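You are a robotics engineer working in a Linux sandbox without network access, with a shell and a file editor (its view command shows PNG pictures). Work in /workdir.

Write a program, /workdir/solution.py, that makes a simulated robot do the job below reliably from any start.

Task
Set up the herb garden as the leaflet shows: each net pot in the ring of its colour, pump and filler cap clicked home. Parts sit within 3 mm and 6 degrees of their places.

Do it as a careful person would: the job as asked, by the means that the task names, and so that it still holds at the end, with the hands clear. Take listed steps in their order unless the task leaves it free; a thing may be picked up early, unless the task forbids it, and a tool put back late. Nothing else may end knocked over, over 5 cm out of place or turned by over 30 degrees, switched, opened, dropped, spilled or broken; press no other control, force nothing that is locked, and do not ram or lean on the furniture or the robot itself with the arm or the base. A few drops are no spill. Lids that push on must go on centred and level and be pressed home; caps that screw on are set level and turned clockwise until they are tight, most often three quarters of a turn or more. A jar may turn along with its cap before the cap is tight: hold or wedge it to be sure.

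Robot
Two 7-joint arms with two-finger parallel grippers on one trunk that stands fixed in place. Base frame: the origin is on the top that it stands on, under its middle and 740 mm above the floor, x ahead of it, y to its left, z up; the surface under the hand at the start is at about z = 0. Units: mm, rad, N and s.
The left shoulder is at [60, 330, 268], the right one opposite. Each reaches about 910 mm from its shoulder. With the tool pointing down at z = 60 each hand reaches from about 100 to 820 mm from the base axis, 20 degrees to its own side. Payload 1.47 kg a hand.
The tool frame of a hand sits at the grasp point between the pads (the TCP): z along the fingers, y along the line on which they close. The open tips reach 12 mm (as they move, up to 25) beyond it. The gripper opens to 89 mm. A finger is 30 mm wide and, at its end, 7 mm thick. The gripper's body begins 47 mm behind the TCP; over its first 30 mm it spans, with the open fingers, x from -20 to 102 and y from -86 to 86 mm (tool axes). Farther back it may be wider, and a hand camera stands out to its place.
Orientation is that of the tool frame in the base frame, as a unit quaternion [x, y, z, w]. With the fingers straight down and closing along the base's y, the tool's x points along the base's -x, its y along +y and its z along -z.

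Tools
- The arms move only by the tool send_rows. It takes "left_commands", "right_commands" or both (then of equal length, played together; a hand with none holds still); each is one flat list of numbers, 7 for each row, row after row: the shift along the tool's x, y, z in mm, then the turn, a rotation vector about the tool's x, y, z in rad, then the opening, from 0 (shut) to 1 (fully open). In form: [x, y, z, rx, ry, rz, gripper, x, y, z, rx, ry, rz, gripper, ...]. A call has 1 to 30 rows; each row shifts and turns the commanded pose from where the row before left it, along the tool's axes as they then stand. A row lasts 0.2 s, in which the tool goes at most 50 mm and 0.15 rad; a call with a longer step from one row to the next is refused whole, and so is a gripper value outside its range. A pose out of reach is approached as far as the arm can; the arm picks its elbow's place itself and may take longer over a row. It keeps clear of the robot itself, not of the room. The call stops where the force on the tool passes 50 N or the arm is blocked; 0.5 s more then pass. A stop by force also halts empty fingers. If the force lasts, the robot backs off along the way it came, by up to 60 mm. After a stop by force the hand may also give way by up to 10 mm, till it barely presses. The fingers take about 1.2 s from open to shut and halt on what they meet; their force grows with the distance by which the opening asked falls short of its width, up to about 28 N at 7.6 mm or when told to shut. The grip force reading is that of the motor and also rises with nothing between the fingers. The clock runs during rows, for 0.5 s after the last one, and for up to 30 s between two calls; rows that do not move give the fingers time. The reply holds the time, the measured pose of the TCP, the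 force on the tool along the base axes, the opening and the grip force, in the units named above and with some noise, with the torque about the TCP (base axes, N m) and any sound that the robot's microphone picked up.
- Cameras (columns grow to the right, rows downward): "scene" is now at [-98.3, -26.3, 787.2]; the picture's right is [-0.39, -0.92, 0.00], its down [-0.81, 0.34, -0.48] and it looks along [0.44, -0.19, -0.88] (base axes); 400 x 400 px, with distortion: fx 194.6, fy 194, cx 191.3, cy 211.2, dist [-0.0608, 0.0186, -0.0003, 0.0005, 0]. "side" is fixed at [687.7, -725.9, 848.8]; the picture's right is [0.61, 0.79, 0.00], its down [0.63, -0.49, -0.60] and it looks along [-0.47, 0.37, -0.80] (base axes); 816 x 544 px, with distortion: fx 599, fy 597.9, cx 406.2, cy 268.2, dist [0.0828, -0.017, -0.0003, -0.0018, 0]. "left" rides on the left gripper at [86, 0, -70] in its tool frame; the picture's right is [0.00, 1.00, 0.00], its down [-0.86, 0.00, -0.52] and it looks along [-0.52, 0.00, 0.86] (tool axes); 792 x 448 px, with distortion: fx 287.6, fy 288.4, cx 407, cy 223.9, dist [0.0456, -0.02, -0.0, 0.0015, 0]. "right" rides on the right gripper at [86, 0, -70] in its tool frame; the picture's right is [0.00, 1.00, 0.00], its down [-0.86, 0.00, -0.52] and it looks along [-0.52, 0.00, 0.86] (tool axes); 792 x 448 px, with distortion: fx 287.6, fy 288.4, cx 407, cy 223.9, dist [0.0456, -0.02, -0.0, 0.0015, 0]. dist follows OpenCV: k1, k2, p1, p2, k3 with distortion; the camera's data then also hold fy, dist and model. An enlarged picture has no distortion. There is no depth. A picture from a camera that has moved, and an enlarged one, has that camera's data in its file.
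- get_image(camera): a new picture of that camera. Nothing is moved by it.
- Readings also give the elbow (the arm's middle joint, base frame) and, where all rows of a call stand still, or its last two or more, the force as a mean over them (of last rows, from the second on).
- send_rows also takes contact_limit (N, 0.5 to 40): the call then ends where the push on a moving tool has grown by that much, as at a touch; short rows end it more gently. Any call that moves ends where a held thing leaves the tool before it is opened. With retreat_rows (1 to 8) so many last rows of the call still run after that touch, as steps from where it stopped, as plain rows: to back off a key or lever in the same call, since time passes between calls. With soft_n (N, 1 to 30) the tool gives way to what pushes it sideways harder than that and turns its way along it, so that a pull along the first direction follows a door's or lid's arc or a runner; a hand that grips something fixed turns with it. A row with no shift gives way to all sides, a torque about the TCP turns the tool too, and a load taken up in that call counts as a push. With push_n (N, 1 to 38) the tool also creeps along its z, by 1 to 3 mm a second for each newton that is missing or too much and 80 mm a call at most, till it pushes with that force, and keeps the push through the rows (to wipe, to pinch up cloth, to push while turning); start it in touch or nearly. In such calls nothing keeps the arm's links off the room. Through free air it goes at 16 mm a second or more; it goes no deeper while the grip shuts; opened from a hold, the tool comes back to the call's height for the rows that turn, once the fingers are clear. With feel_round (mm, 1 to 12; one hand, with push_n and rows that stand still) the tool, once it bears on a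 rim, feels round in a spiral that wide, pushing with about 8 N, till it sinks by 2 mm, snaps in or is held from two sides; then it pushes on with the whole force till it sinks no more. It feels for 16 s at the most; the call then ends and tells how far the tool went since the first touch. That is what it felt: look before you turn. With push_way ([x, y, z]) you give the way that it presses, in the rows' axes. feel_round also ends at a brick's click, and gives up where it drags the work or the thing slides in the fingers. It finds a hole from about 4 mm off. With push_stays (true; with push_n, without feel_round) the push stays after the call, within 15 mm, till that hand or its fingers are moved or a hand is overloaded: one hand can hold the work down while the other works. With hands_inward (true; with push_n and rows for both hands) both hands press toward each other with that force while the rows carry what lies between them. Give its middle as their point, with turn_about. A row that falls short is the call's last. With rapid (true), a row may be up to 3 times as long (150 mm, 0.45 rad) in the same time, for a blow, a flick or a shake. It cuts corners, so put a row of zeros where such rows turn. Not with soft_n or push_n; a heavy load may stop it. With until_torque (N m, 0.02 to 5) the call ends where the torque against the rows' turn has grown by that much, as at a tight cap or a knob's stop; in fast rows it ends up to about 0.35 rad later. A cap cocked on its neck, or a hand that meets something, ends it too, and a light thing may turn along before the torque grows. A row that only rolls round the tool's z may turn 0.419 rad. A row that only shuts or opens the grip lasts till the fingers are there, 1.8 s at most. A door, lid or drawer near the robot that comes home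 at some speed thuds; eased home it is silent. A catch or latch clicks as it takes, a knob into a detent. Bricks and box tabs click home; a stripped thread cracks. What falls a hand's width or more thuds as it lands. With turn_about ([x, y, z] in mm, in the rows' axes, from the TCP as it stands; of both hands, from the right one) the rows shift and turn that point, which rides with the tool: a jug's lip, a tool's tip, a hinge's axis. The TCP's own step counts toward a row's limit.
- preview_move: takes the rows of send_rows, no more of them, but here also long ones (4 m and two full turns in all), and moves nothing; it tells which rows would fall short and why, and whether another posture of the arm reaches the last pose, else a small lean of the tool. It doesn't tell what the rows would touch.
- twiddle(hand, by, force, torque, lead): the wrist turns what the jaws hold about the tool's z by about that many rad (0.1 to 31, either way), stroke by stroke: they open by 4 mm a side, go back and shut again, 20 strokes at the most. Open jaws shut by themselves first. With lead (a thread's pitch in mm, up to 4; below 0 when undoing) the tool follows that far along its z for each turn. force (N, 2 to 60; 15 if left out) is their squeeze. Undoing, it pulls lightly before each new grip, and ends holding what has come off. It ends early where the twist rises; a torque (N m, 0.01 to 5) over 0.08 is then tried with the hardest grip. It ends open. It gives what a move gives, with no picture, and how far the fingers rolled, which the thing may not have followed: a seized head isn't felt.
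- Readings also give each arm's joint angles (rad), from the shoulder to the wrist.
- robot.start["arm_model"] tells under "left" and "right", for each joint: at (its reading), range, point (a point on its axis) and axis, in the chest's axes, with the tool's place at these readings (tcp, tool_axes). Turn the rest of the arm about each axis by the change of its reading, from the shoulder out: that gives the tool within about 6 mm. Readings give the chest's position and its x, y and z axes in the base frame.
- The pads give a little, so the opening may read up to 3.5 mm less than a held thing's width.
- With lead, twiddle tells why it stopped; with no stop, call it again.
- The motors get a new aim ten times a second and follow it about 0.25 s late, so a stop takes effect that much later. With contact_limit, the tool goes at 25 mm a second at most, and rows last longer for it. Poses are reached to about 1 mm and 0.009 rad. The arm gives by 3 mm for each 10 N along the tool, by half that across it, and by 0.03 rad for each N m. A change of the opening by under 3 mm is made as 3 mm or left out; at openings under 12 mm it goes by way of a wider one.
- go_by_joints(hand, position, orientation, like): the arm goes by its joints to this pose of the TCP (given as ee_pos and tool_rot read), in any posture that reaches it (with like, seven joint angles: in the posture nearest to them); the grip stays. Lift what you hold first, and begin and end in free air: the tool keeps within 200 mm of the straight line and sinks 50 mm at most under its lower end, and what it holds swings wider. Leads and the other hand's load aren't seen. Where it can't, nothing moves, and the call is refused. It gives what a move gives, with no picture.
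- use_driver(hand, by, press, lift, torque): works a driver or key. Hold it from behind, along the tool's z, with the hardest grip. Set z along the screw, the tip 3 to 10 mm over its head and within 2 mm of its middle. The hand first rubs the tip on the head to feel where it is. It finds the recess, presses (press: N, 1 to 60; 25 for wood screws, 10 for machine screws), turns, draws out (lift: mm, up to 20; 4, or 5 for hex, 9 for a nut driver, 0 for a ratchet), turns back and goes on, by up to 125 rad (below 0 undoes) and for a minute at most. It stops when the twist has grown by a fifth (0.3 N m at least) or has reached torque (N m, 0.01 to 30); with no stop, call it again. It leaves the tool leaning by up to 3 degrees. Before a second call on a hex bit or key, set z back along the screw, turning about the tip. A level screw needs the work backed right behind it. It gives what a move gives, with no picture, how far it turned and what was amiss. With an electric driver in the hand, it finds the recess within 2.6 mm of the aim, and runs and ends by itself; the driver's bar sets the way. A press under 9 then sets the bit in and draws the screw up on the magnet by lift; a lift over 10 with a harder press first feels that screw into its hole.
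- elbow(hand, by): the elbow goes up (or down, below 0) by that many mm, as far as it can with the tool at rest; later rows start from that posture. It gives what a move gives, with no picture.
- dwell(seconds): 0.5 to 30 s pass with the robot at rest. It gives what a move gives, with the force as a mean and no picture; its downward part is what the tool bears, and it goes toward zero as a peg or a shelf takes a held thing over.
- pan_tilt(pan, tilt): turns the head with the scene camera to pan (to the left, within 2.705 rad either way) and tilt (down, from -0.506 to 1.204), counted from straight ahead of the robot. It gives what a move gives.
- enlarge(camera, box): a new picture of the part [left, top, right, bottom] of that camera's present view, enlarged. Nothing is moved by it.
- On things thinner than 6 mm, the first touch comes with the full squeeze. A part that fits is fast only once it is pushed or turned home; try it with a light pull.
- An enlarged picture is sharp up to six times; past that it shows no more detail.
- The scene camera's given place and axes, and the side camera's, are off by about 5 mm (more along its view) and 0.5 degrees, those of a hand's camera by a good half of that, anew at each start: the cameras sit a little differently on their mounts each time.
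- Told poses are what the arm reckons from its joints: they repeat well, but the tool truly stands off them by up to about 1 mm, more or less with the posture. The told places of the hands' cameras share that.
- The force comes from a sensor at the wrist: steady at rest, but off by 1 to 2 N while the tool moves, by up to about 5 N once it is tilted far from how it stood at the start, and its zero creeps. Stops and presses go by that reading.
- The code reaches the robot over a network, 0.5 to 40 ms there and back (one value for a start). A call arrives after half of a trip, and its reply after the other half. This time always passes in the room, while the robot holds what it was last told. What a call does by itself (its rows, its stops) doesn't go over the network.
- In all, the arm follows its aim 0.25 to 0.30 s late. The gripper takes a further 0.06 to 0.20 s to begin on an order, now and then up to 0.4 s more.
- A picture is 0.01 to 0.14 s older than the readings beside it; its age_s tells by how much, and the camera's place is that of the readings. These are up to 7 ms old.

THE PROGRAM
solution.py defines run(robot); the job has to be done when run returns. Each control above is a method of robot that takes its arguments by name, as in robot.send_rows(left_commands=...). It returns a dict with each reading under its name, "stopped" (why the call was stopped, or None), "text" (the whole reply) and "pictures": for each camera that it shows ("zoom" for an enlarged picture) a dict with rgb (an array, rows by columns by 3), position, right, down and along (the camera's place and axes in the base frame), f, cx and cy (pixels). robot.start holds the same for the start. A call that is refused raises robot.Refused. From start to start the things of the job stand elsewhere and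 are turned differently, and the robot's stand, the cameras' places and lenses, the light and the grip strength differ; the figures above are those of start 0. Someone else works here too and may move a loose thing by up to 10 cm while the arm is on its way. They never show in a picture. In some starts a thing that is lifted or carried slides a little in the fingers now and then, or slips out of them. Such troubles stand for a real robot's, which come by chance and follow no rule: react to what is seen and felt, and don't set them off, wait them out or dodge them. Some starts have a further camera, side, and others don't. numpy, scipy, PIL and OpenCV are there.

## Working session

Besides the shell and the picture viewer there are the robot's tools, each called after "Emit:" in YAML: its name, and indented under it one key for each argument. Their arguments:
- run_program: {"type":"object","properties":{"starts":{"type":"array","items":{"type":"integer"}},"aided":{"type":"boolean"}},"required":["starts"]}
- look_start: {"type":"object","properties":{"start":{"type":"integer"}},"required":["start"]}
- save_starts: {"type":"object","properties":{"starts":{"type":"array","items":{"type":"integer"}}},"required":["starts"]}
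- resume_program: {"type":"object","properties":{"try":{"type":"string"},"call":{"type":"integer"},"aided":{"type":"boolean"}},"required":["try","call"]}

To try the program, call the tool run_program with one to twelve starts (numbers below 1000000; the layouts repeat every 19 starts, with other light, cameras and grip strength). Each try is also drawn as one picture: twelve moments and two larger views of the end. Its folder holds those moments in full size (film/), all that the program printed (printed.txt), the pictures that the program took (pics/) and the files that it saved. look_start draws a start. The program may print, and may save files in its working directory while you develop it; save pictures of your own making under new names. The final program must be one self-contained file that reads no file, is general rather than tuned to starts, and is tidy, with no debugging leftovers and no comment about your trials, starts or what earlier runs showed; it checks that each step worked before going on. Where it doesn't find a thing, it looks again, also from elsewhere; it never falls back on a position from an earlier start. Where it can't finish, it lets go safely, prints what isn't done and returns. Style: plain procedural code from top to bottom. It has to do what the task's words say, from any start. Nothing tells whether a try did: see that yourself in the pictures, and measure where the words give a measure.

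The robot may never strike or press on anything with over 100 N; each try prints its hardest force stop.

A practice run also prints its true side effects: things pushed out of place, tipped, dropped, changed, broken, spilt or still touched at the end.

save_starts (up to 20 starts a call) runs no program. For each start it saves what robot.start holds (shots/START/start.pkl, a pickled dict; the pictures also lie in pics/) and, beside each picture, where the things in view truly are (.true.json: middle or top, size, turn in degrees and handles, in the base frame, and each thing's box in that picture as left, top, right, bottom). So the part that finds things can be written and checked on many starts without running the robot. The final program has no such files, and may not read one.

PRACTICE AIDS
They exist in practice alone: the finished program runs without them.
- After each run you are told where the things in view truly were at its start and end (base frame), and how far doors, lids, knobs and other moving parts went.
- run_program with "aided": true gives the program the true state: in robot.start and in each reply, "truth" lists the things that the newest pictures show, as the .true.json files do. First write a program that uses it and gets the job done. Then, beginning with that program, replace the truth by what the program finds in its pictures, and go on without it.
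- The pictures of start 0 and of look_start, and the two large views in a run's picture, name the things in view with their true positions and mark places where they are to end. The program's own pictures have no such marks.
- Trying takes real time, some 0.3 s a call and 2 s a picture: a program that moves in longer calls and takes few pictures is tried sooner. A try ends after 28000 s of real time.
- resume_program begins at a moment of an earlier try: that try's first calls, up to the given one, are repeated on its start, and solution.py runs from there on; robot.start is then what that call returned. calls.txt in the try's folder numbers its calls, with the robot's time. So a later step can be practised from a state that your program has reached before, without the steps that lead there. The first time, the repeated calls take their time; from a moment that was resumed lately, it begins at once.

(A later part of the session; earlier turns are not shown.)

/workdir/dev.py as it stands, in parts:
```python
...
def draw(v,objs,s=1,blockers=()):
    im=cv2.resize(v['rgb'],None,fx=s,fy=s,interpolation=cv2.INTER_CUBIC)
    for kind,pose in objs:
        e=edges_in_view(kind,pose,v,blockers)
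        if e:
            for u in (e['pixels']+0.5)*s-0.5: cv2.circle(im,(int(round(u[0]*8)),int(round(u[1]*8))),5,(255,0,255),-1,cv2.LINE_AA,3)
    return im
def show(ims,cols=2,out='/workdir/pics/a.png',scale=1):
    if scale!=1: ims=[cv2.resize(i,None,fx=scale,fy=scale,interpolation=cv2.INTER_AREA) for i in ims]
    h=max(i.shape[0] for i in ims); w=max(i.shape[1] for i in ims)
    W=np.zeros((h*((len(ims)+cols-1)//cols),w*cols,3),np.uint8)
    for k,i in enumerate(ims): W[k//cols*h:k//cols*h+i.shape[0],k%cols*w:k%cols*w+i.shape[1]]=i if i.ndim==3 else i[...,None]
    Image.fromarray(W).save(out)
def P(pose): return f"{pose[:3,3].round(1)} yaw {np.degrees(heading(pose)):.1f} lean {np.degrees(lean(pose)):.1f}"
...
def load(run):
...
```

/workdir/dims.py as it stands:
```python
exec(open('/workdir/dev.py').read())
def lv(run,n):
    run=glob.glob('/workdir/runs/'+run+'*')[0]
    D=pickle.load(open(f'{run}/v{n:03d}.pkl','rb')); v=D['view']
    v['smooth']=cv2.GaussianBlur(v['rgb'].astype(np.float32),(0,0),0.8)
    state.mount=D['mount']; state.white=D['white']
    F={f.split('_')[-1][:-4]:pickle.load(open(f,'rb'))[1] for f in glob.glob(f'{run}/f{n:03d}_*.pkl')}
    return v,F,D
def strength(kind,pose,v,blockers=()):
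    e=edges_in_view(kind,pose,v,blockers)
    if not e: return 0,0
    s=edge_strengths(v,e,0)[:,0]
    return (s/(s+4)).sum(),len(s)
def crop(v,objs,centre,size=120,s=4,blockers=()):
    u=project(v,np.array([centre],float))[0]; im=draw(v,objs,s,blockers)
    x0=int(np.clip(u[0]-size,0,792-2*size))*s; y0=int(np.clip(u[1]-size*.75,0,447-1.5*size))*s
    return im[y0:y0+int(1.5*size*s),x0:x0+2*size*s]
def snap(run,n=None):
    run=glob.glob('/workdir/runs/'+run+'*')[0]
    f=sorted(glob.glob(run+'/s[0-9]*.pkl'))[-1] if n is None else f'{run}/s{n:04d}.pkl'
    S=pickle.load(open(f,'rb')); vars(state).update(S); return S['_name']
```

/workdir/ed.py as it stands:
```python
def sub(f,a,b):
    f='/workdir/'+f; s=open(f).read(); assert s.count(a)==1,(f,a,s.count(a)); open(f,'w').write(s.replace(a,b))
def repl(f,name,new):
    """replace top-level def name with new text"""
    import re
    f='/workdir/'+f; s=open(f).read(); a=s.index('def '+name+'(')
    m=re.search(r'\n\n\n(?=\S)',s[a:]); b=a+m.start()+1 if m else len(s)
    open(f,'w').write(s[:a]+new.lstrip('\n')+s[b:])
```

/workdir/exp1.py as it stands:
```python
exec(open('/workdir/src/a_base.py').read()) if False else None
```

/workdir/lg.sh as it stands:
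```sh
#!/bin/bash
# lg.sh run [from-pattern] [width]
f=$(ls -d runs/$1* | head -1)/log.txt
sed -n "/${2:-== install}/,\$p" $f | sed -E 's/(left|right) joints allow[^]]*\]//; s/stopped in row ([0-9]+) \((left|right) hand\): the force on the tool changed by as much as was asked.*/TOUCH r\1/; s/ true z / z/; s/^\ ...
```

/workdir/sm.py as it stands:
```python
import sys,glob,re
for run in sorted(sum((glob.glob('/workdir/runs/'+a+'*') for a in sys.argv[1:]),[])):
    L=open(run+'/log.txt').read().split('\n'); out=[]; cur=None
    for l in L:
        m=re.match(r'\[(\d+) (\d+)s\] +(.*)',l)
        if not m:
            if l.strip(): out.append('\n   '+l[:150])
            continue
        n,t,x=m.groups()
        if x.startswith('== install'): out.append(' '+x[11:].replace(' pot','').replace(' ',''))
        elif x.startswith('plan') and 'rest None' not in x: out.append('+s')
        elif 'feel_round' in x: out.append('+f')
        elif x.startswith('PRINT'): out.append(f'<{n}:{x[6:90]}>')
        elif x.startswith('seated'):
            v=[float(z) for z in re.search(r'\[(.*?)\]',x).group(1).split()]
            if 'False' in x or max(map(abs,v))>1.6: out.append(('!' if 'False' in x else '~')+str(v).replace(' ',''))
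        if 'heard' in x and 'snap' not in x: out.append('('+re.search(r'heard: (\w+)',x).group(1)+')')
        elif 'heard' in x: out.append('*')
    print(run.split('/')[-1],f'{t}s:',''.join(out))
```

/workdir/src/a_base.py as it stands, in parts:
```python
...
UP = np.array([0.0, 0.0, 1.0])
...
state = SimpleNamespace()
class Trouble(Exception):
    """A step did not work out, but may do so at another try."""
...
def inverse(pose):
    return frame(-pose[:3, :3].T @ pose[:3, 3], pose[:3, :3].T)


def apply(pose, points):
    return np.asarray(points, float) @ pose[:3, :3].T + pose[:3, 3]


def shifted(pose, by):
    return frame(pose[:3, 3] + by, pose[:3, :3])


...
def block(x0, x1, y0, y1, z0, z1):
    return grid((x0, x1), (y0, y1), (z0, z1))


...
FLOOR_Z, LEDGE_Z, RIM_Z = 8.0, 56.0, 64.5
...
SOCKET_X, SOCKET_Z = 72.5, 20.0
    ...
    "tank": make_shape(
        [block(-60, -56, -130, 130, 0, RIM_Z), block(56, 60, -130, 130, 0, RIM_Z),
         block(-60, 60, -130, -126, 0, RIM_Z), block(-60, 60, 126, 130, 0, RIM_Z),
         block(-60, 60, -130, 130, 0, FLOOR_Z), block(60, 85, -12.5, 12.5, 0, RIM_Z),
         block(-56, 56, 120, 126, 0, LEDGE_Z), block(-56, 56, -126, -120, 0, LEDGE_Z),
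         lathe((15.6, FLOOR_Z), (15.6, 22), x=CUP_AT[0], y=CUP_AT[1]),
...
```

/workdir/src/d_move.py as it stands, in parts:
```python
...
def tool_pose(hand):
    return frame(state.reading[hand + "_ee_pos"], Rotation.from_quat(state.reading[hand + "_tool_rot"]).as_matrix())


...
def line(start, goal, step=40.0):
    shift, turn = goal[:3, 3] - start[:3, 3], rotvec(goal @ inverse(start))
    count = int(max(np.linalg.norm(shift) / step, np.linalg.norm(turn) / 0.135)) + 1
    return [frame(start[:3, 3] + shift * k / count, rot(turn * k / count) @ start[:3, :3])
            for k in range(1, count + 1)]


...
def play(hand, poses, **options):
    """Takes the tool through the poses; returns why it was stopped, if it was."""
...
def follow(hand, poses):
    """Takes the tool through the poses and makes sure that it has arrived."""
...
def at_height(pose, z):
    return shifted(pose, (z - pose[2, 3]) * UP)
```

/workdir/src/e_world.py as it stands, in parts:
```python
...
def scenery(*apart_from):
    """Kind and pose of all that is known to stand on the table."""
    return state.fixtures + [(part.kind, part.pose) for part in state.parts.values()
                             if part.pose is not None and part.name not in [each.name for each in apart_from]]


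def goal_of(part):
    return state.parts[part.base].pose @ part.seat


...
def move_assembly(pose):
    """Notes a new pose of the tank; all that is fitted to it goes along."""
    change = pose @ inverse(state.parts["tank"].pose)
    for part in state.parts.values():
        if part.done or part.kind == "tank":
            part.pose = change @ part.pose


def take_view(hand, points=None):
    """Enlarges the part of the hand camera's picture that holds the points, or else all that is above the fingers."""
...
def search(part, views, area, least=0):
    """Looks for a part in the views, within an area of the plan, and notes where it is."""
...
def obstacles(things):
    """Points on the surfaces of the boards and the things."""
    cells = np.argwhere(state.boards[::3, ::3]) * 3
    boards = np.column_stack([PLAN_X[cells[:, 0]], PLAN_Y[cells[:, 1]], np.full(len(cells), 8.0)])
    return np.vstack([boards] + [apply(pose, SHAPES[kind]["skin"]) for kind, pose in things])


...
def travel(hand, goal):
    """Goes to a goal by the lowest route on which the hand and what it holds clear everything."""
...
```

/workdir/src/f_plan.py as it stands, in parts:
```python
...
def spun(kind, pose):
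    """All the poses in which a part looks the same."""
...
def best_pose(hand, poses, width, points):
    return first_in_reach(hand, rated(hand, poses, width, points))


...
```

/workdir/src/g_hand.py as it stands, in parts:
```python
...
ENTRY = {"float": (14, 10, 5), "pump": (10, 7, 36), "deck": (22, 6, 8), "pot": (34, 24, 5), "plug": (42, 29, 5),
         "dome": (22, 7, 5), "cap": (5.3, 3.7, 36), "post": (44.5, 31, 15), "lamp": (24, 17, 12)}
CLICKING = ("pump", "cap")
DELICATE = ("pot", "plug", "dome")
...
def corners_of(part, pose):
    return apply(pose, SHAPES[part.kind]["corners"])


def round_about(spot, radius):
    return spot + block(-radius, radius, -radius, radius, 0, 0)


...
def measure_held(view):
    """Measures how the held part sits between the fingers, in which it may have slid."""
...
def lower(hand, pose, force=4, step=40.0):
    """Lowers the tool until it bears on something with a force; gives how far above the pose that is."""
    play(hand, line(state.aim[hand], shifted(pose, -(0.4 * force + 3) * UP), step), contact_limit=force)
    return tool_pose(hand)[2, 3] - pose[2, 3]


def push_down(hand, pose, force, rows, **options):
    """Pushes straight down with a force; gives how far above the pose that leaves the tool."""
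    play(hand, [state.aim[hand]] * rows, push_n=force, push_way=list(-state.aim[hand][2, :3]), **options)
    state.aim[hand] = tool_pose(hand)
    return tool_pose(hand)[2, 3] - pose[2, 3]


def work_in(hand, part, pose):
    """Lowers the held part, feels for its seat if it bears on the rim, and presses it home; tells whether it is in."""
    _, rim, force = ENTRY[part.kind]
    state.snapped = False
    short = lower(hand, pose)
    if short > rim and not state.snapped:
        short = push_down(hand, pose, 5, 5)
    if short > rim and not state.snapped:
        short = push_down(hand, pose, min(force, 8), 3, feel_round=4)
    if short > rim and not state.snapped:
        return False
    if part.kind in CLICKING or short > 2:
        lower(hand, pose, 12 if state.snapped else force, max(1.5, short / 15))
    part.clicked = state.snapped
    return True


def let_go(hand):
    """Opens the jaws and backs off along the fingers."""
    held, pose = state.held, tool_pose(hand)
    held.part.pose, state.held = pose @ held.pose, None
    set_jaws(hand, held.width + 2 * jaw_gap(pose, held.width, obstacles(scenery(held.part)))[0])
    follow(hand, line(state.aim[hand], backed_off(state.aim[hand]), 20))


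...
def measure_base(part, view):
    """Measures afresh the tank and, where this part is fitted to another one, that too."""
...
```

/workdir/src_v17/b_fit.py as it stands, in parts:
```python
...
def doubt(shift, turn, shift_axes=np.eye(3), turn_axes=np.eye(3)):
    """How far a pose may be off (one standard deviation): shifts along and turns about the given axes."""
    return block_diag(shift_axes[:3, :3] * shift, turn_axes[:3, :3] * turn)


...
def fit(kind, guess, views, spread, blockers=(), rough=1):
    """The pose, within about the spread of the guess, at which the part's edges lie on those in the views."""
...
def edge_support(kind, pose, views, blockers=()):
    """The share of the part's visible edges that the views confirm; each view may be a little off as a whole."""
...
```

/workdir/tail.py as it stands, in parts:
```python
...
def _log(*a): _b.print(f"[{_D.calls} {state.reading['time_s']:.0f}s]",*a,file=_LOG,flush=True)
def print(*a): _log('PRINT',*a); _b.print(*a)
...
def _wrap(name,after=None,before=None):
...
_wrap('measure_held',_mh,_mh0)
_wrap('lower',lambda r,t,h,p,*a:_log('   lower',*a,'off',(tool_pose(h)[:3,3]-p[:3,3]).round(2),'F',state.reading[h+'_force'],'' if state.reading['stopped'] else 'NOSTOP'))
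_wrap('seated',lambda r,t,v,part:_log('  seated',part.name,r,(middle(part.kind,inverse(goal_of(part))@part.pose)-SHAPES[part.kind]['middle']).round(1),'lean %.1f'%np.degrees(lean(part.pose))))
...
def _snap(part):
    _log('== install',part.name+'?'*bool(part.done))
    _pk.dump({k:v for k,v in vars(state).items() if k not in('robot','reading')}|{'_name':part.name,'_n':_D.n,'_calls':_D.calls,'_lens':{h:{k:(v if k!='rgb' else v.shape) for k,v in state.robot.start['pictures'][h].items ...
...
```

View /workdir/pics/a.png

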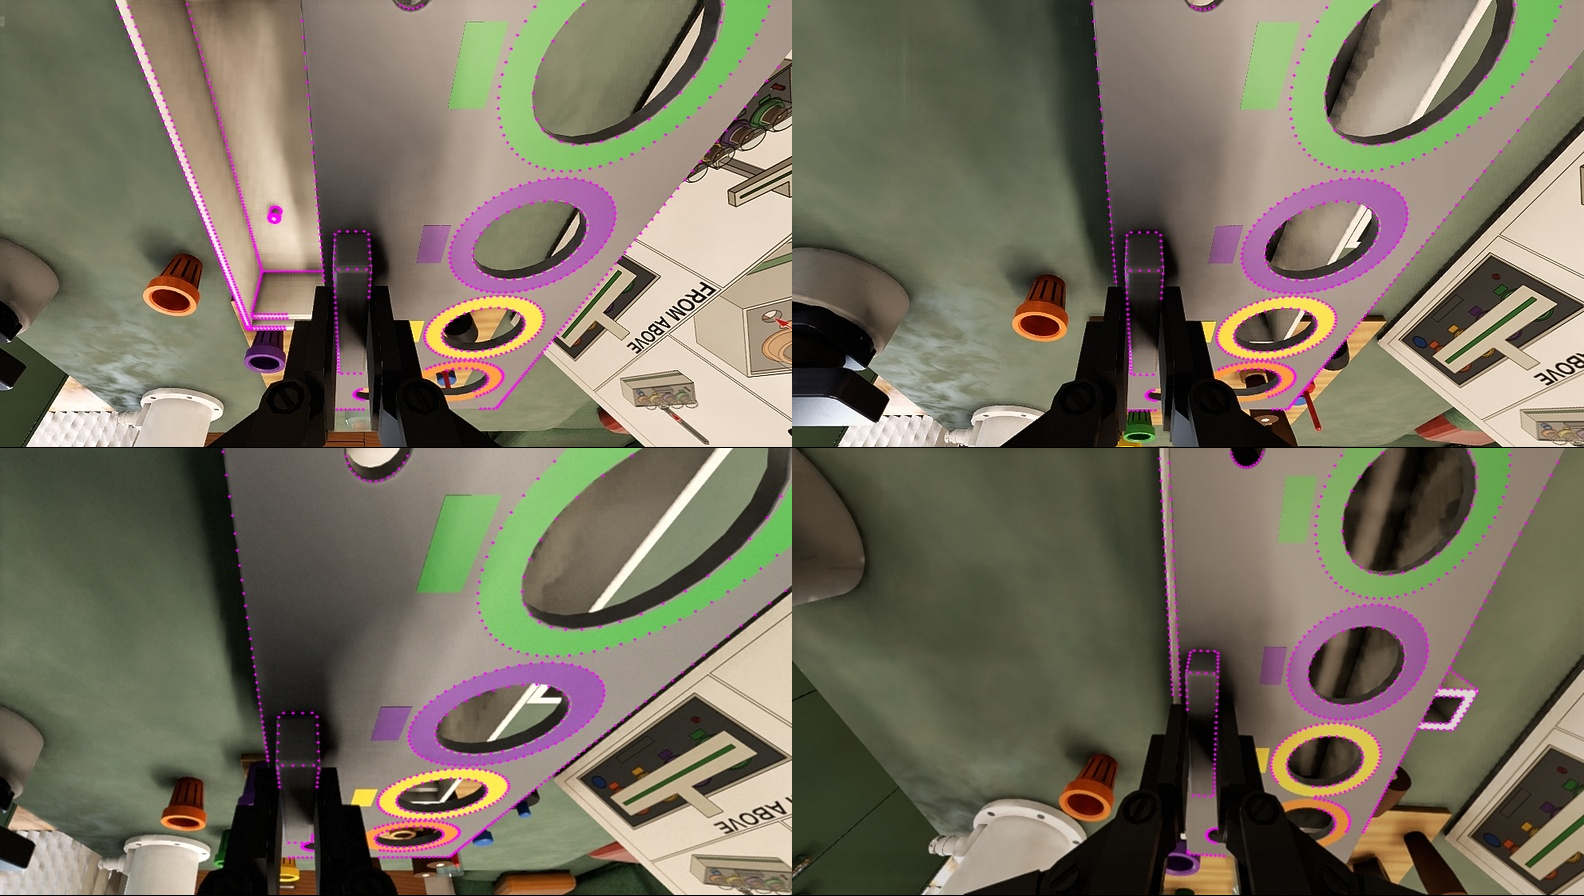

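```bash
cd /workdir && cat > /tmp/t.py <<'E'
exec(open('dims.py').read())
for s in (0,3,5,7):
    run=f'020_start{s}'; snap(run); out=[]
    for n in range(31,56,2):
        v,F,D=lv(run,n); X=pickle.load(open(f'runs/{run}/x{n:03d}.pkl','rb')); tool=v['tool']
        post=fit('post',X['post'],[v],doubt((1,0.7,0.3),(0.005,0.01,0.01),tool,tool),rough=2)
        tank=fit('tank',X['tank'],[v],doubt((1.5,1.5,0.3),(0.001,0.001,0.004)),[('post',post)],rough=2)
        foot=lambda p: min([apply(p,[0,0,0]),apply(p,[0,0,170])],key=lambda q:q[2])
        a=foot(X['post'])-apply(X['tank'],[72.5,0,64.5]); b=foot(post)-apply(tank,[72.5,0,64.5]); out.append(b-a)
    out=np.array(out); print(s,v['f'],out.mean(0).round(2),out.std(0).round(2))
show([crop(v,[],apply(tank,[72.5,0,64.5]),size=110,s=3),crop(v,[('post',post),('tank',tank)],apply(tank,[72.5,0,64.5]),size=110,s=3)])
E
python /tmp/t.py
```

```text
0 961.5 [ 0.82 -0.5  -0.09] [0.39 0.22 0.06]
3 963.7 [ 0.19 -0.73 -0.08] [0.44 0.18 0.09]
5 963.3 [-1.52  0.37  0.09] [0.34 0.18 0.07]
7 963.7 [-0.33  1.44  0.03] [0.29 0.2  0.08]
```

View /workdir/pics/a.png

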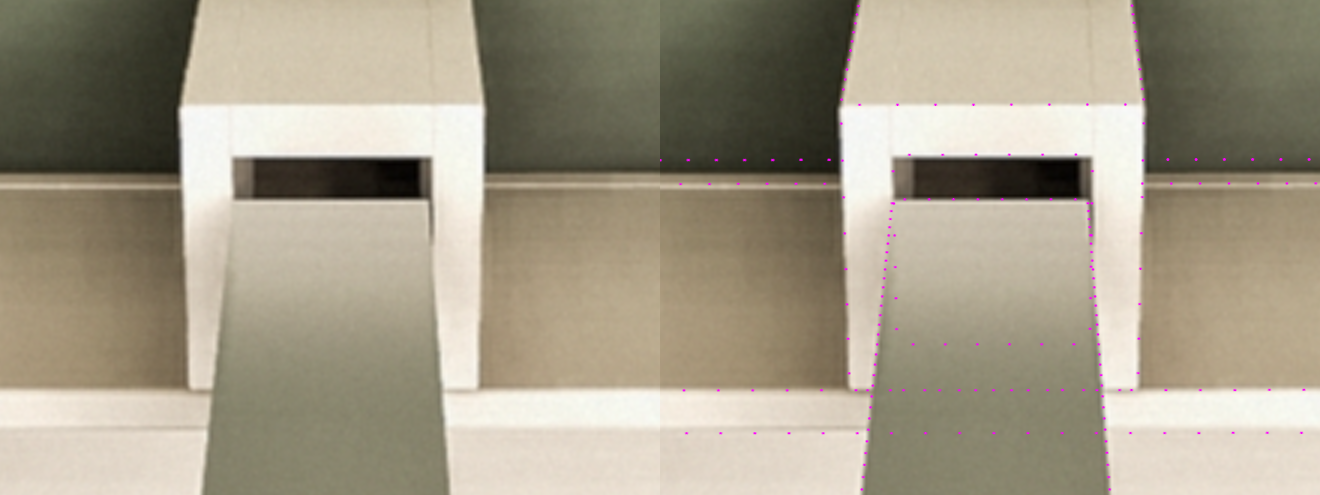

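```bash
cd /workdir && python - <<'E'
from ed import sub
sub('src/a_base.py','''        [block(-60, -56, -130, 130, 0, RIM_Z), block(56, 60, -130, 130, 0, RIM_Z),
         block(-60, 60, -130, -126, 0, RIM_Z), block(-60, 60, 126, 130, 0, RIM_Z),
         block(-60, 60, -130, 130, 0, FLOOR_Z), block(60, 85, -12.5, 12.5, 0, RIM_Z),
         block(-56, 56, 120, 126, 0, LEDGE_Z), block(-56, 56, -126, -120, 0, LEDGE_Z),''','''        [block(-60, -56, -130, 130, 4, RIM_Z), block(56, 60, -130, 130, 4, RIM_Z),
         block(-60, 60, -130, -126, 4, RIM_Z), block(-60, 60, 126, 130, 4, RIM_Z),
         block(-56, 56, -126, 126, 4, FLOOR_Z), block(60, 85, -12.5, 12.5, 4, RIM_Z),
         block(-56, 56, 120, 126, 4, LEDGE_Z), block(-56, 56, -126, -120, 4, LEDGE_Z),''')
E
cat > /tmp/t.py <<'E'
exec(open('dims.py').read())
run='020_start7'; snap(run); T=state.parts['tank'].pose; mount=state.mount; ims=[]
for n in (14,15,18,19):
    v,F,D=lv(run,n); state.mount=mount
    t=fit('tank',T,[v],doubt((1.5,1.5,1),(0.001,0.001,0.008)),rough=2); print(n,P(t),edge_support('tank',t,[v]))
    ims.append(draw(v,[('tank',t)],2))
show(ims,2,scale=0.55)
E
python /tmp/t.py
```

```text
14 [ 306.8 -179.1   -0.2] yaw -0.0 lean 0.0 0.6152825236366328
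15 [ 306.9 -179.2    0.4] yaw -0.0 lean 0.0 0.78888299552307
18 [ 306.8 -179.4    0. ] yaw -0.0 lean 0.0 0.6730523627075351
19 [ 306.8 -179.4    0.1] yaw -0.0 lean 0.0 0.7160714285714286
```

View /workdir/pics/a.png

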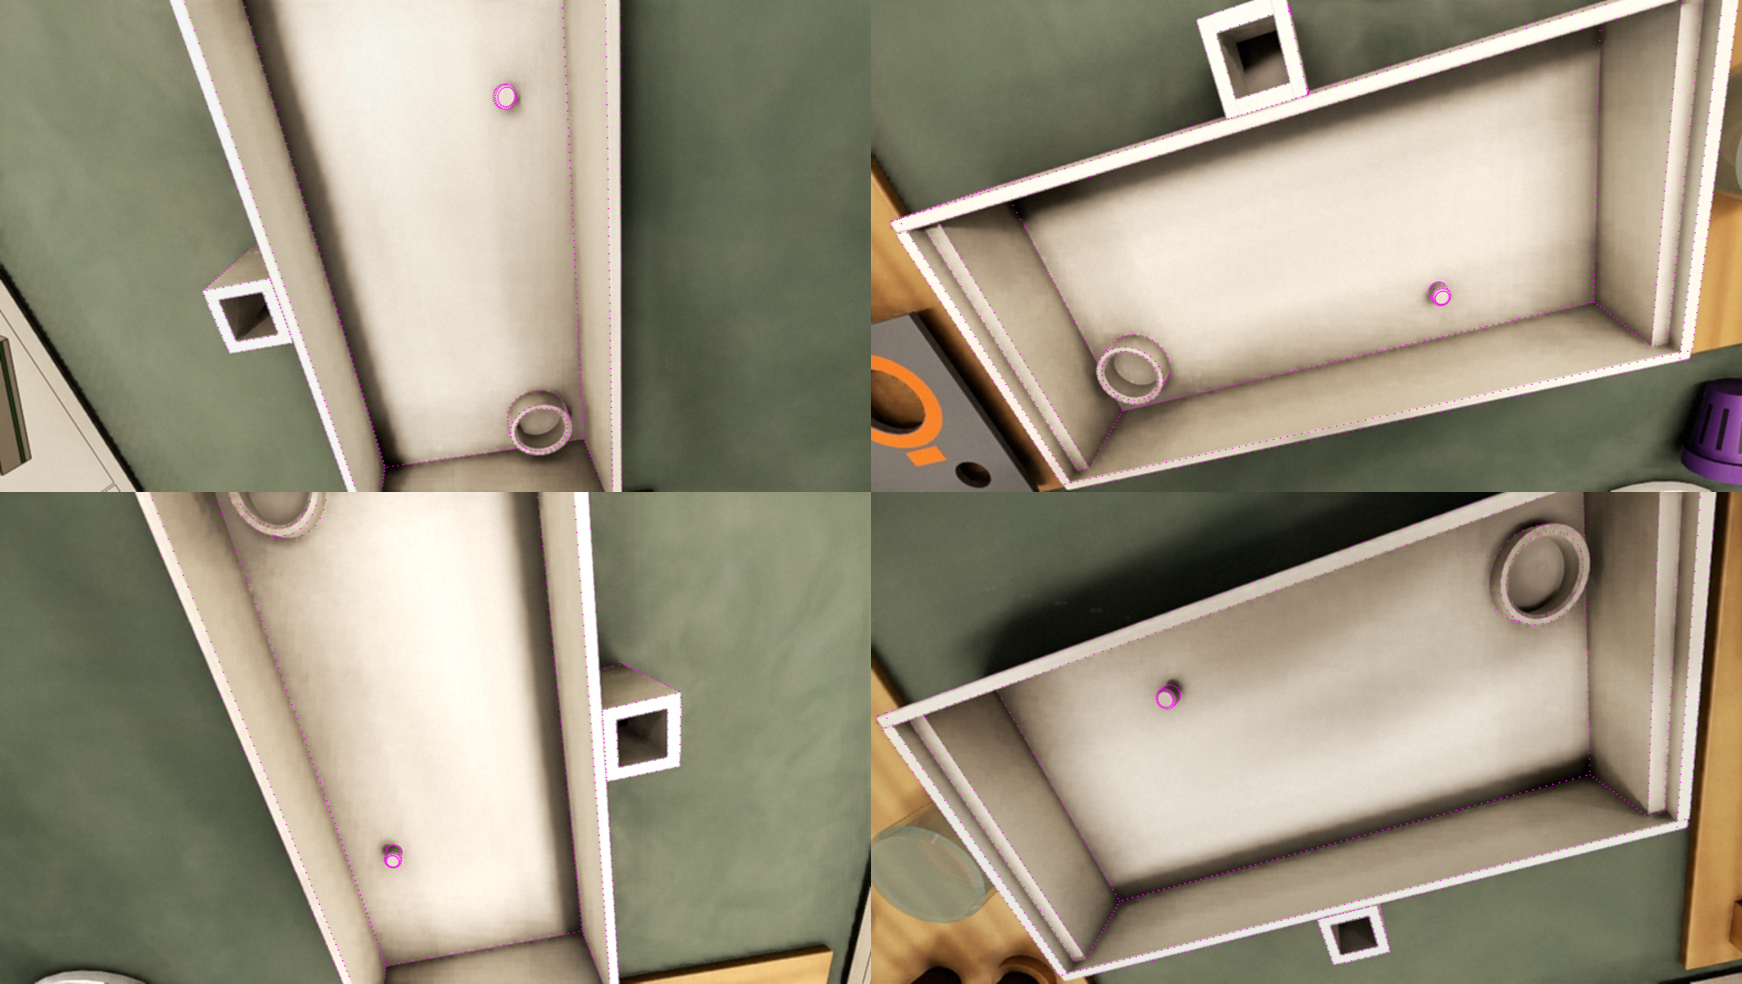

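```bash
cd /workdir && python - <<'E'
from ed import sub
sub('src/a_base.py','block(-56, 56, -126, 126, 4, FLOOR_Z)','block(-58, 58, -128, 128, 5, FLOOR_Z)')
import glob,re,collections
S=collections.defaultdict(list)
for r in sorted(glob.glob('runs/01[2-9]_start*')):
    try: L=open(r+'/log.txt').read()
    except: continue
    for blk in L.split('== install ')[1:]:
        name=blk.split('\n')[0]; kind=re.sub(r' \d\??','',name).split()[-1]
        m=re.search(r'in hand[^\n]*\n[^\n]*tank e[^\n]*\n(?:[^\n]* e\d[^\n]*\n)?(?:[^\n]*rows[^\n]*\n)?[^\n]*lower off \[ *(\S+) +(\S+) +(\S+) *\]',blk)
        if m: S[kind].append(m.group(3)[:4]+('F' if 'feel_round' in blk else ''))
for k,v in S.items(): print(k,' '.join(v))
E
```

```text
float 1.12 1.35 1.22 -0.3 11.9 11.9 0.71 0.22 12.5F 1.71 0.91 0.96 11.4 0.83 12.5 0.57 0.95 0.65 1.22 11.8
pump 2.19F 4.32 1.44 1.25 1.44 8.14 1.69 8.26 1.59 1.79 0.21
deck 0.61 1.32 9.31 7.74 8.97F 6.09
post 14.6 0.08 44.3F 1.58
pot 0.7 0.05 0.05 0.56 -0.1 0.05 0.27 0.03 0.09 0.46 0.09 -0.0 0.65 0.86 1.22 0.92
plug 1.6 1.75 1.9 1.22 2.17 1.76 1.81 1.59 5.27 1.48 1.6 1.09 3.03 2.01 2.74 2.56
dome -0.9 -1.0 -0.8 -0.8 -0.9 -0.8 -1.0 -0.6 -0.9 -0.8 -0.7 -1.1 0.27 0.03 0.03 0.32 17.7F
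cap 0.72 2.86 2.24 3.73
lamp 1.02
```

```bash
cd /workdir && python - <<'E'
from ed import sub,repl
repl('src/g_hand.py','push_down','''def push_down(hand, pose, force):
    """Pushes straight down with a force for a while; gives how far above the pose that leaves the tool."""
    play(hand, [state.aim[hand]] * 5, push_n=force, push_way=list(-state.aim[hand][2, :3]))
    state.aim[hand] = tool_pose(hand)
    return tool_pose(hand)[2, 3] - pose[2, 3]
''')
repl('src/g_hand.py','work_in','''def work_in(hand, part, pose):
    """Lowers the held part and, unless it stays on the rim of its seat, presses it home; tells whether it is in."""
    _, rim, force = ENTRY[part.kind]
    state.snapped = False
    short = lower(hand, pose)
    if short > rim and not state.snapped:
        short = push_down(hand, pose, 5)
    if short > rim and not state.snapped:
        return False
    if part.kind in CLICKING or short > 2:
        lower(hand, pose, 12 if state.snapped else force, max(1.5, short / 15))
    part.clicked = state.snapped
    return True
''')
repl('src/g_hand.py','insert','''def line_up(hand, part):
    """Measures the held part and the tank's socket once more just above the rim, where their errors are alike."""
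    held, tank, tool = state.held, state.parts["tank"], tool_pose(hand)
    points = round_about(apply(tank.pose, (SOCKET_X, 0, RIM_Z)), 20)
    view = take_view(hand, points if part.kind == "post" else np.vstack([points, corners_of(part, tool @ held.pose)]))
    pose = fit(part.kind, tool @ held.pose, [view], doubt((1, 0.7, 0.3), (0.005, 0.01, 0.01), tool, tool), rough=2)
    below = fit("tank", tank.pose, [view], doubt((1.5, 1.5, 0.3), (0.001, 0.001, 0.004)), [(part.kind, pose)], rough=2)
    if min(edge_support(part.kind, pose, [view]), edge_support("tank", below, [view], [(part.kind, pose)])) > 0.42:
        held.pose = inverse(tool) @ pose
        move_assembly(below)


def insert(hand, part):
    """Carries the held part over its seat, measures both, and puts it in."""
    held, free = state.held, ENTRY[part.kind][0]
    pose = best_pose(hand, [each @ inverse(held.pose) for each in spun(part.kind, goal_of(part))], held.width,
                     obstacles(scenery(part)))
    if pose is None:
        raise Trouble(f"the {part.name} cannot be put in from this grip")
    seat = inverse(goal_of(part)) @ pose @ held.pose
    aside = {"deck": 70 * goal_of(part)[:3, 0] + 25 * UP, "lamp": -75 * pose[:3, 0]}.get(part.kind, 0)
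    travel(hand, shifted(pose, (free + 22) * UP + aside))
    for offset in AIMS:
        view = take_view(hand, np.vstack([corners_of(part, tool_pose(hand) @ held.pose),
                                          round_about(goal_of(part)[:3, 3] + free * UP, 60)]))
        measure_held(view)
        measure_base(part, view)
        pose = goal_of(part) @ seat @ inverse(held.pose)
        follow(hand, line(state.aim[hand], shifted(pose, (free + 22) * UP)))
        follow(hand, line(state.aim[hand], shifted(pose, (free + 5) * UP)))
        if part.kind in SNUG:
            play(hand, line(state.aim[hand], shifted(pose, SNUG[part.kind] * UP)), contact_limit=4)
            line_up(hand, part)
        pose = shifted(goal_of(part) @ seat @ inverse(held.pose), (*offset, 0))
        follow(hand, [at_height(pose, state.aim[hand][2, 3])])
        if work_in(hand, part, pose):
            return let_go(hand)
        follow(hand, line(state.aim[hand], shifted(pose, (free + 22) * UP), 10))
        follow(hand, line(state.aim[hand], shifted(pose, (free + 22) * UP + aside)))
    raise Trouble(f"the {part.name} does not go in")
''')
sub('src/g_hand.py','''CLICKING = (''','''# Parts that fit so closely that they are lined up once more, at this height above their seats.
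SNUG = {"deck": 14, "post": 47.5}
# The offsets from the measured seat at which a part is tried, one after the other.
AIMS = ((0, 0), (0, 0), (0.8, 0), (-0.8, 0), (0, 0.8), (0, -0.8), (0, 0), (0, 0))
CLICKING = (''')
sub('tail.py',"_wrap('lower'","""def _lu0(h,part): _D.l0=goal_of(part)@inverse(state.held.pose)
_wrap('line_up',lambda r,t,h,part:_log(f"   v{_D.n} line_up",(apply(goal_of(part)@inverse(state.held.pose)@inverse(_D.l0),goal_of(part)[:3,3])-goal_of(part)[:3,3]).round(2)),_lu0)
_wrap('lower'""")
E
python sm.py 019_start2; ./lg.sh 019_start2 "install green" 190 | sed -n '1,/install plug 1/p' | grep -v preview | head -60
```

```text
019_start2 946s:  float pump* float? deck![-0.4,-2.5,5.0] green+s<234:the left hand has no free way>+s purple yellow<322:the fingers met something on the way to the yellow pot><330:the fingers met something on the way to the yellow pot><338:the fingers met something on the way to the yellow pot> orange plug1+s![-1.3,-2.9,0.5]~[-0.4,-2.5,0.5] plug2 plug3~[-0.4,-2.6,0.4] plug4~[-0.1,-1.9,0.3] dome1![1.0,-1.7,0.0] dome2 dome3 dome4 cap* post dome1? dome2? dome3? dome4?![-0.2,1.4,0.2]+f![-1.5,-4.3,1.2]+f+f<707:the dome 4 is not to be seen between the fingers>+s+s+s+s+s+s+s<829:the dome 4 could not be fitted><831:Not done: lamp, dome 4>
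178 == install green pot
194 plan green pot [169.3, -262.8, 0.0] yaw -0.0 lean 0.0 -> left w 42 pitch -0.50 polar [601.38, -1.37, 56.25, 1.69, -0.5, -0.06] rest [450.0, 20.0, 0.0] yaw 90.0 lean 0.0 3.0s
197 v42 green pot e0.90 m1.79 [170.4, -263.0, -0.2] yaw -161.7 lean 0.6 | err [1.2, -1.0, -0.2] z[0.0, 44.0] tilt 0
200 jaws 38.0 -> 40.8 18.0
234 !! travel the left hand has no free way
234 PRINT the left hand has no free way
237 v43 in hand e0.93 d [ 1.5 -0.7 -1.1] [ 4. -4. -0.] | err [1.9, -0.6, 0.2] z[29.0, 73.0] tilt 0
239 lower off [-0.54  0.03  0.2 ] F [-0.1, -0.1, -0.7] 
262 plan green pot [169.7, -262.8, 0.0] yaw -161.8 lean 0.0 -> right w 42 pitch -0.30 polar [135.42, 0.54, 58.04, -0.1, 0.03, 0.3] rest [390.0, -400.0, 0.0] yaw 180.0 lean 0.0 3.1s
265 v44 green pot e0.89 m1.61 [167.2, -263.0, 0.4] yaw -154.8 lean 0.7 | err [-0.0, -0.2, 0.4] z[0.0, 44.0] tilt 0
268 jaws 38.0 -> 41.6 18.2
272 v45 in hand e0.85 d [ 0.8 -0.5 -0.8] [-9. -5.  0.] | err [-0.3, -0.2, 0.2] z[30.0, 74.0] tilt 1
274 lower off [0.28 0.76 0.78] F [0.7, -1.0, 0.8] 
278 plan green pot [390.3, -399.2, 0.0] yaw -180.0 lean 0.0 -> right w 42 pitch 0.00 polar [337.46, -0.21, 59.07, 0.01, 0.0, 0.0] rest None 0.7s
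281 v46 green pot e0.91 m1.83 [388.7, -400.4, -0.3] yaw 168.5 lean 0.6 | err [-0.5, -0.4, -0.3] z[0.0, 44.0] tilt 0
284 jaws 38.0 -> 40.0 16.8
289 v47 in hand e0.81 d [ 1.3 -0.9 -1.2] [-6. -1. -0.] | err [-0.9, -0.3, 0.5] z[85.0, 129.0] tilt 0
289 v47 tank e0.72 m1.72 [305.0, 119.5, -0.1] yaw -0.0 lean 0.0 
289 v47 deck e0.85 m1.85 [305.1, 118.7, 56.3] yaw 0.1 lean 0.0 | err [-0.9, -1.3, -0.4] z[56.0, 79.0] tilt 0
292 lower off [-0.44 -0.03  0.65] F [-0.2, 0.7, 0.6] 
295 v48 tank e0.71 m1.71 [305.1, 119.6, -0.4] yaw -0.0 lean 0.0 
295 v48 deck e0.89 m1.89 [304.7, 118.4, 56.0] yaw -0.0 lean 0.0 | err [-1.3, -0.6, -0.8] z[56.0, 79.0] tilt 0
295 v48 green pot e0.89 m1.60 [322.0, 201.2, 26.7] yaw -0.0 lean 0.3 | err [-1.1, -0.8, -0.3] z[27.0, 71.0] tilt 0
295 v48 green pot e0.88 m1.60 [322.0, 201.2, 26.6] yaw -144.9 lean 0.2 | err [-1.1, -0.8, -0.4] z[27.0, 71.0] tilt 0
295 seated green pot True [-0.8 -1.3 -0.2] lean 0.3
295 == install purple pot
297 plan purple pot [230.0, -58.7, 8.0] yaw -0.0 lean 0.0 -> right w 42 pitch 0.00 polar [320.19, 1.01, 67.07, 0.01, 0.0, -0.0] rest None 2.2s
300 v49 purple pot e0.95 m1.85 [229.4, -58.7, 8.1] yaw -121.7 lean 0.7 | err [-0.7, -0.9, 0.1] z[8.0, 52.0] tilt 0
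303 jaws 38.0 -> 42.0 17.5
308 v50 in hand e0.88 d [ 1.2 -0.8 -1.1] [20. -0.  0.] | err [-0.9, -0.7, 0.3] z[82.0, 127.0] tilt 1
308 v50 tank e0.91 m1.91 [305.1, 119.7, -0.3] yaw -0.0 lean 0.0 
308 v50 deck e0.75 m1.75 [304.8, 118.4, 56.0] yaw -0.1 lean 0.0 | err [-1.2, -0.6, -0.8] z[56.0, 79.0] tilt 0
311 lower off [-0.19  0.24  0.86] F [-0.1, -0.1, 1.1] 
314 v51 tank e0.91 m1.91 [305.1, 119.7, -0.1] yaw -0.0 lean 0.0 
314 v51 deck e0.79 m1.79 [305.2, 118.6, 56.0] yaw -0.1 lean 0.0 | err [-0.9, -0.4, -0.7] z[56.0, 79.0] tilt 0
314 v51 purple pot e0.84 m1.39 [323.5, 146.1, 27.0] yaw -0.1 lean 0.3 | err [-0.5, -1.0, 0.0] z[27.0, 71.0] tilt 0
314 v51 purple pot e0.89 m1.45 [324.0, 145.5, 26.4] yaw -48.1 lean 0.4 | err [-0.2, -1.4, -0.6] z[27.0, 71.0] tilt 0
314 seated purple pot True [ 0.3 -0.6 -0. ] lean 0.3
314 == install yellow pot
316 plan yellow pot [240.4, -304.3, 8.0] yaw -0.0 lean 0.0 -> right w 42 pitch 0.00 polar [182.22, 0.14, 67.07, 0.12, 0.0, 0.0] rest None 1.6s
319 v52 yellow pot e0.93 m1.93 [239.9, -304.3, 8.2] yaw -165.2 lean 0.7 | err [-0.4, -0.3, 0.2] z[8.0, 52.0] tilt 0
321 rows {'contact_limit': 5} pos [238.2, -304.6, 103.0] F [-0.5, -0.6, 0.6] w 58.0 | right hand out of reach, approached as far as the arm can: row 1 (row 1: the arm would meet the robot's 
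322 PRINT the fingers met something on the way to the yellow pot
324 plan yellow pot [239.9, -304.3, 8.2] yaw -165.2 lean 0.7 -> right w 42 pitch 0.00 polar [180.94, 0.14, 67.24, -0.17, 0.0, -0.01] rest None 1.6s
327 v53 yellow pot e0.94 m1.93 [239.9, -304.3, 8.1] yaw 178.2 lean 0.8 | err [-0.4, -0.3, 0.1] z[8.0, 52.0] tilt 0
329 rows {'contact_limit': 5} pos [238.1, -304.6, 103.5] F [-0.3, -0.2, 0.8] w 58.0 | right hand out of reach, approached as far as the arm can: row 1 (row 1: the arm would meet the robot's 
330 PRINT the fingers met something on the way to the yellow pot
332 plan yellow pot [239.9, -304.3, 8.1] yaw 178.2 lean 0.8 -> right w 42 pitch 0.00 polar [180.9, 0.14, 67.2, 0.39, -0.0, -0.01] rest None 1.6s
335 v54 yellow pot e0.94 m1.94 [239.8, -304.2, 7.9] yaw -149.5 lean 0.8 | err [-0.5, -0.3, -0.1] z[8.0, 52.0] tilt 0
337 rows {'contact_limit': 5} pos [238.6, -304.1, 104.5] F [0.1, -0.7, 0.4] w 58.0 | right hand out of reach, approached as far as the arm can: row 1 (row 1: the arm would meet the robot's b
338 PRINT the fingers met something on the way to the yellow pot
340 plan yellow pot [239.8, -304.2, 7.9] yaw -149.5 lean 0.8 -> right w 42 pitch 0.00 polar [180.84, 0.14, 66.93, -0.35, 0.0, -0.01] rest None 1.6s
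343 v55 yellow pot e0.92 m1.92 [240.0, -304.5, 8.1] yaw 168.0 lean 0.7 | err [-0.2, -0.3, 0.1] z[8.0, 52.0] tilt 0
346 jaws 38.0 -> 40.8 18.5
352 v56 in hand e0.87 d [ 0.7 -1.5 -0.9] [11. -1. -1.] | err [-1.3, -0.0, 0.5] z[83.0, 127.0] tilt 0
352 v56 tank e0.81 m1.81 [304.7, 119.5, -0.9] yaw -0.0 lean 0.0 
352 v56 deck e0.73 m1.73 [304.4, 119.0, 55.6] yaw -0.0 lean 0.0 | err [-1.6, 0.0, -1.1] z[56.0, 79.0] tilt 0
355 lower off [0.18 0.37 1.22] F [-0.6, -0.7, 0.1] 
358 v57 tank e0.89 m1.89 [304.6, 119.7, -0.7] yaw 0.0 lean 0.0 
358 v57 deck e0.80 m1.80 [304.2, 118.9, 55.8] yaw -0.0 lean 0.0 | err [-1.8, -0.1, -0.9] z[56.0, 79.0] tilt 0
```

```bash
cd /workdir && grep -n "out of reach" runs/019_start2/log.txt | cut -c1-460 | head -2; sed -n '/^\[2[0-3][0-9] /p' runs/019_start2/log.txt | grep preview | cut -c1-170 | sed -n '1,3p;28,31p'; ./lg.sh 019_start2 "install plug 1" 170 | sed -n '1,/install plug 2/p' | grep -v preview | grep -vE "tank e|deck e" | head -24;  ./lg.sh 019_start2 "install dome 1" 170 | sed -n '1,/install dome 2/p' | grep -v preview | grep -vE "tank e" | head -22
```

```text
187:[321 332s]    rows {'contact_limit': 5} pos [238.2, -304.6, 103.0] F [-0.5, -0.6, 0.6] w 58.0 | right hand out of reach, approached as far as the arm can: row 1 (row 1: the arm would meet the robot's body; short by 15.0 mm and 0.0 rad) right joints allow a turn about the tool's z of: [0.0, -2.618]
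191:[329 338s]    rows {'contact_limit': 5} pos [238.1, -304.6, 103.5] F [-0.3, -0.2, 0.8] w 58.0 | right hand out of reach, approached as far as the arm can: row 1 (row 1: the arm would meet the robot's body; short by 36.0 mm and 0.0 rad) right joints allow a turn about the tool's z of: [0.0, -2.967]
[202 237s]    preview fall short: row 1 (row 1: the arm would meet the other arm; short by 33.0 mm and 0.0 rad; another posture of the arm reaches the l
[203 237s]    preview fall short: row 1, 2, 3 (row 1: the arm would meet the other arm; short by 33.0 mm and 0.0 rad; another posture of the arm reaches
[204 237s]    preview fall short: row 1, 2 (row 1: the arm would meet the other arm; short by 48.0 mm and 0.436 rad; another posture of the arm reaches 
[229 237s]    preview fall short: row 1, 2, 3, 4 (row 1: the arm would meet the other arm; short by 120.0 mm and 0.0 rad; another posture of the arm rea
[230 237s]    preview fall short: row 1, 2, 3, 4, 5 (row 1: the arm would meet the other arm; short by 120.0 mm and 0.0 rad; another posture of the arm 
[231 237s]    preview fall short: row 1, 2, 3, 4 (row 1: the arm would meet the other arm; short by 125.0 mm and 0.209 rad; another posture of the arm r
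[232 237s]    preview fall short: row 1, 2, 3, 4, 5 (row 1: the arm would meet the other arm; short by 81.0 mm and 0.0 rad; another posture of the arm r
377 == install plug 1
384 plan plug 1 [365.9, -308.3, 8.0] yaw -0.0 lean 0.0 -> right w 28.4 pitch 0.00 polar [306.68, 0.07, 76.65, -0.06, 0.0, 0.0] rest [360.0, -400.0, 0.0] yaw 180.0 lean 0.
387 v61 plug 1 e0.94 m1.87 [364.6, -307.5, 8.5] yaw -179.2 lean 0.6 | err [-1.1, 0.4, 0.5] z[8.0, 62.0] tilt 0
390 jaws 24.4 -> 27.2 6.5
394 v62 in hand e0.44 d [ 1.2 -1.  -2. ] [12. -0.  0.] | err [-0.4, 0.3, 1.8] z[29.0, 83.0] tilt 1
396 lower off [-0.15 -0.07  1.57] F [0.1, 0.1, 0.2] 
400 plan plug 1 [359.9, -400.2, 0.0] yaw 179.7 lean 0.0 -> right w 28.4 pitch 0.00 polar [308.04, -0.23, 68.65, 0.1, 0.0, 0.0] rest None 0.8s
403 v63 plug 1 e0.94 m1.87 [357.7, -401.6, 0.3] yaw 172.6 lean 0.6 | err [-1.0, 0.4, 0.3] z[0.0, 54.0] tilt 0
406 jaws 24.4 -> 27.2 5.5
411 v64 in hand e0.41 d [ 1.1 -1.3 -1.7] [ 4.  9. -0.] | err [-1.0, -0.8, 1.0] z[94.0, 148.0] tilt 1
414 lower off [-0.65 -0.15  3.03] F [0.1, 0.6, 1.0] 
415 lower 5 1.5 off [0.05 0.75 2.93] F [-0.1, 0.2, 0.7] 
418 v65 plug 1 e0.85 m1.67 [321.1, 198.9, 28.6] yaw -0.1 lean 0.8 | err [-1.6, -1.8, -1.4] z[30.0, 84.0] tilt 0
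418 v65 plug 1 e0.84 m1.67 [322.0, 199.8, 29.7] yaw -124.2 lean 0.3 | err [-1.0, -1.1, -0.3] z[30.0, 84.0] tilt 0
418 seated plug 1 False [-1.3 -2.9  0.5] lean 0.8
420 plan plug 1 [321.1, 198.9, 28.6] yaw -7.2 lean 0.8 -> right w 28.4 pitch 0.00 polar [590.83, 1.11, 97.22, -0.19, 0.0, 0.01] rest None 1.9s
423 v66 plug 1 e0.90 m1.76 [322.2, 199.4, 30.1] yaw -127.2 lean 0.5 | err [-0.8, -1.4, 0.1] z[30.0, 84.0] tilt 0
426 jaws 24.4 -> 26.8 5.5
431 v67 in hand e0.43 d [ 2.2 -0.9 -1.8] [10.  6.  0.] | err [-1.0, -0.5, 2.1] z[92.0, 147.0] tilt 1
434 lower off [-0.06  0.6   3.09] F [0.5, 0.5, 0.6] 
435 lower 5 1.5 off [0.14 0.5  2.79] F [0.3, -0.1, 0.4] 
438 v68 plug 1 e0.82 m1.67 [322.6, 199.7, 29.2] yaw -0.1 lean 0.7 | err [-1.4, -1.0, -0.8] z[30.0, 84.0] tilt 0
438 v68 plug 1 e0.83 m1.66 [323.3, 201.0, 30.5] yaw -101.5 lean 0.6 | err [-1.0, 0.0, 0.5] z[30.0, 84.0] tilt 0
438 seated plug 1 True [-0.4 -2.5  0.5] lean 0.7
498 == install dome 1
500 plan dome 1 [319.7, -152.5, 8.0] yaw 0.0 lean 0.0 -> right w 50 pitch 0.00 polar [314.62, 0.6, 44.02, 0.1, 0.0, 0.0] rest None 1.6s
503 v78 dome 1 e0.82 m1.82 [318.7, -152.8, 7.1] yaw -140.1 lean 0.4 | err [-1.3, -0.7, -0.9] z[8.0, 44.0] tilt 0
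506 jaws 46.0 -> 48.8 17.6
511 v79 in hand e0.59 d [ 0.8 -0.7 -0.9] [ 7. -6.  1.] | err [-1.7, -1.6, -0.8] z[105.0, 142.0] tilt 0
511 v79 deck e0.78 m1.78 [304.5, 118.5, 55.8] yaw -0.1 lean 0.0 | err [-1.5, -0.5, -1.0] z[56.0, 79.0] tilt 0
514 lower off [0.88 0.17 0.27] F [0.0, 0.0, 0.3] 
517 v80 deck e0.66 m1.66 [304.7, 119.3, 55.7] yaw -0.1 lean 0.0 | err [-1.3, 0.3, -1.1] z[56.0, 79.0] tilt 0
517 v80 dome 1 e0.75 m1.75 [323.9, 201.4, 60.7] yaw -0.1 lean 0.5 | err [-1.2, -1.5, -0.3] z[61.0, 97.0] tilt 0
517 v80 dome 1 e0.74 m1.74 [324.0, 201.4, 60.6] yaw -124.3 lean 0.7 | err [-1.2, -1.5, -0.4] z[61.0, 97.0] tilt 0
517 seated dome 1 False [ 1.  -1.7  0. ] lean 0.5
519 plan dome 1 [323.9, 201.4, 60.7] yaw -2.5 lean 0.5 -> right w 50 pitch 0.00 polar [593.39, 1.11, 96.68, -0.37, -0.01, 0.0] rest None 1.9s
522 v81 dome 1 e0.84 m1.84 [323.4, 201.7, 60.8] yaw -137.5 lean 0.4 | err [-1.5, -1.2, -0.2] z[61.0, 97.0] tilt 0
525 jaws 46.0 -> 49.6 17.9
530 v82 in hand e0.57 d [ 0.9 -0.8 -0. ] [ 2. -3. -0.] | err [-1.1, -0.8, -0.7] z[105.0, 141.0] tilt 0
530 v82 deck e0.84 m1.84 [304.6, 118.5, 56.0] yaw -0.1 lean 0.0 | err [-1.4, -0.5, -0.7] z[56.0, 79.0] tilt 0
533 lower off [-0.65 -0.1   0.06] F [0.4, 0.0, 0.7] 
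536 v83 deck e0.78 m1.78 [304.6, 118.4, 55.6] yaw -0.2 lean 0.1 | err [-1.4, -0.6, -1.1] z[56.0, 79.0] tilt 0
536 v83 dome 1 e0.73 m1.73 [322.5, 201.4, 60.5] yaw -0.2 lean 0.5 | err [-1.6, -0.5, -0.5] z[61.0, 97.0] tilt 0
536 v83 dome 1 e0.71 m1.71 [322.6, 201.3, 60.5] yaw -116.4 lean 0.6 | err [-1.6, -0.6, -0.5] z[61.0, 97.0] tilt 0
536 seated dome 1 True [-0.5 -0.9 -0. ] lean 0.5
536 == install dome 2
```

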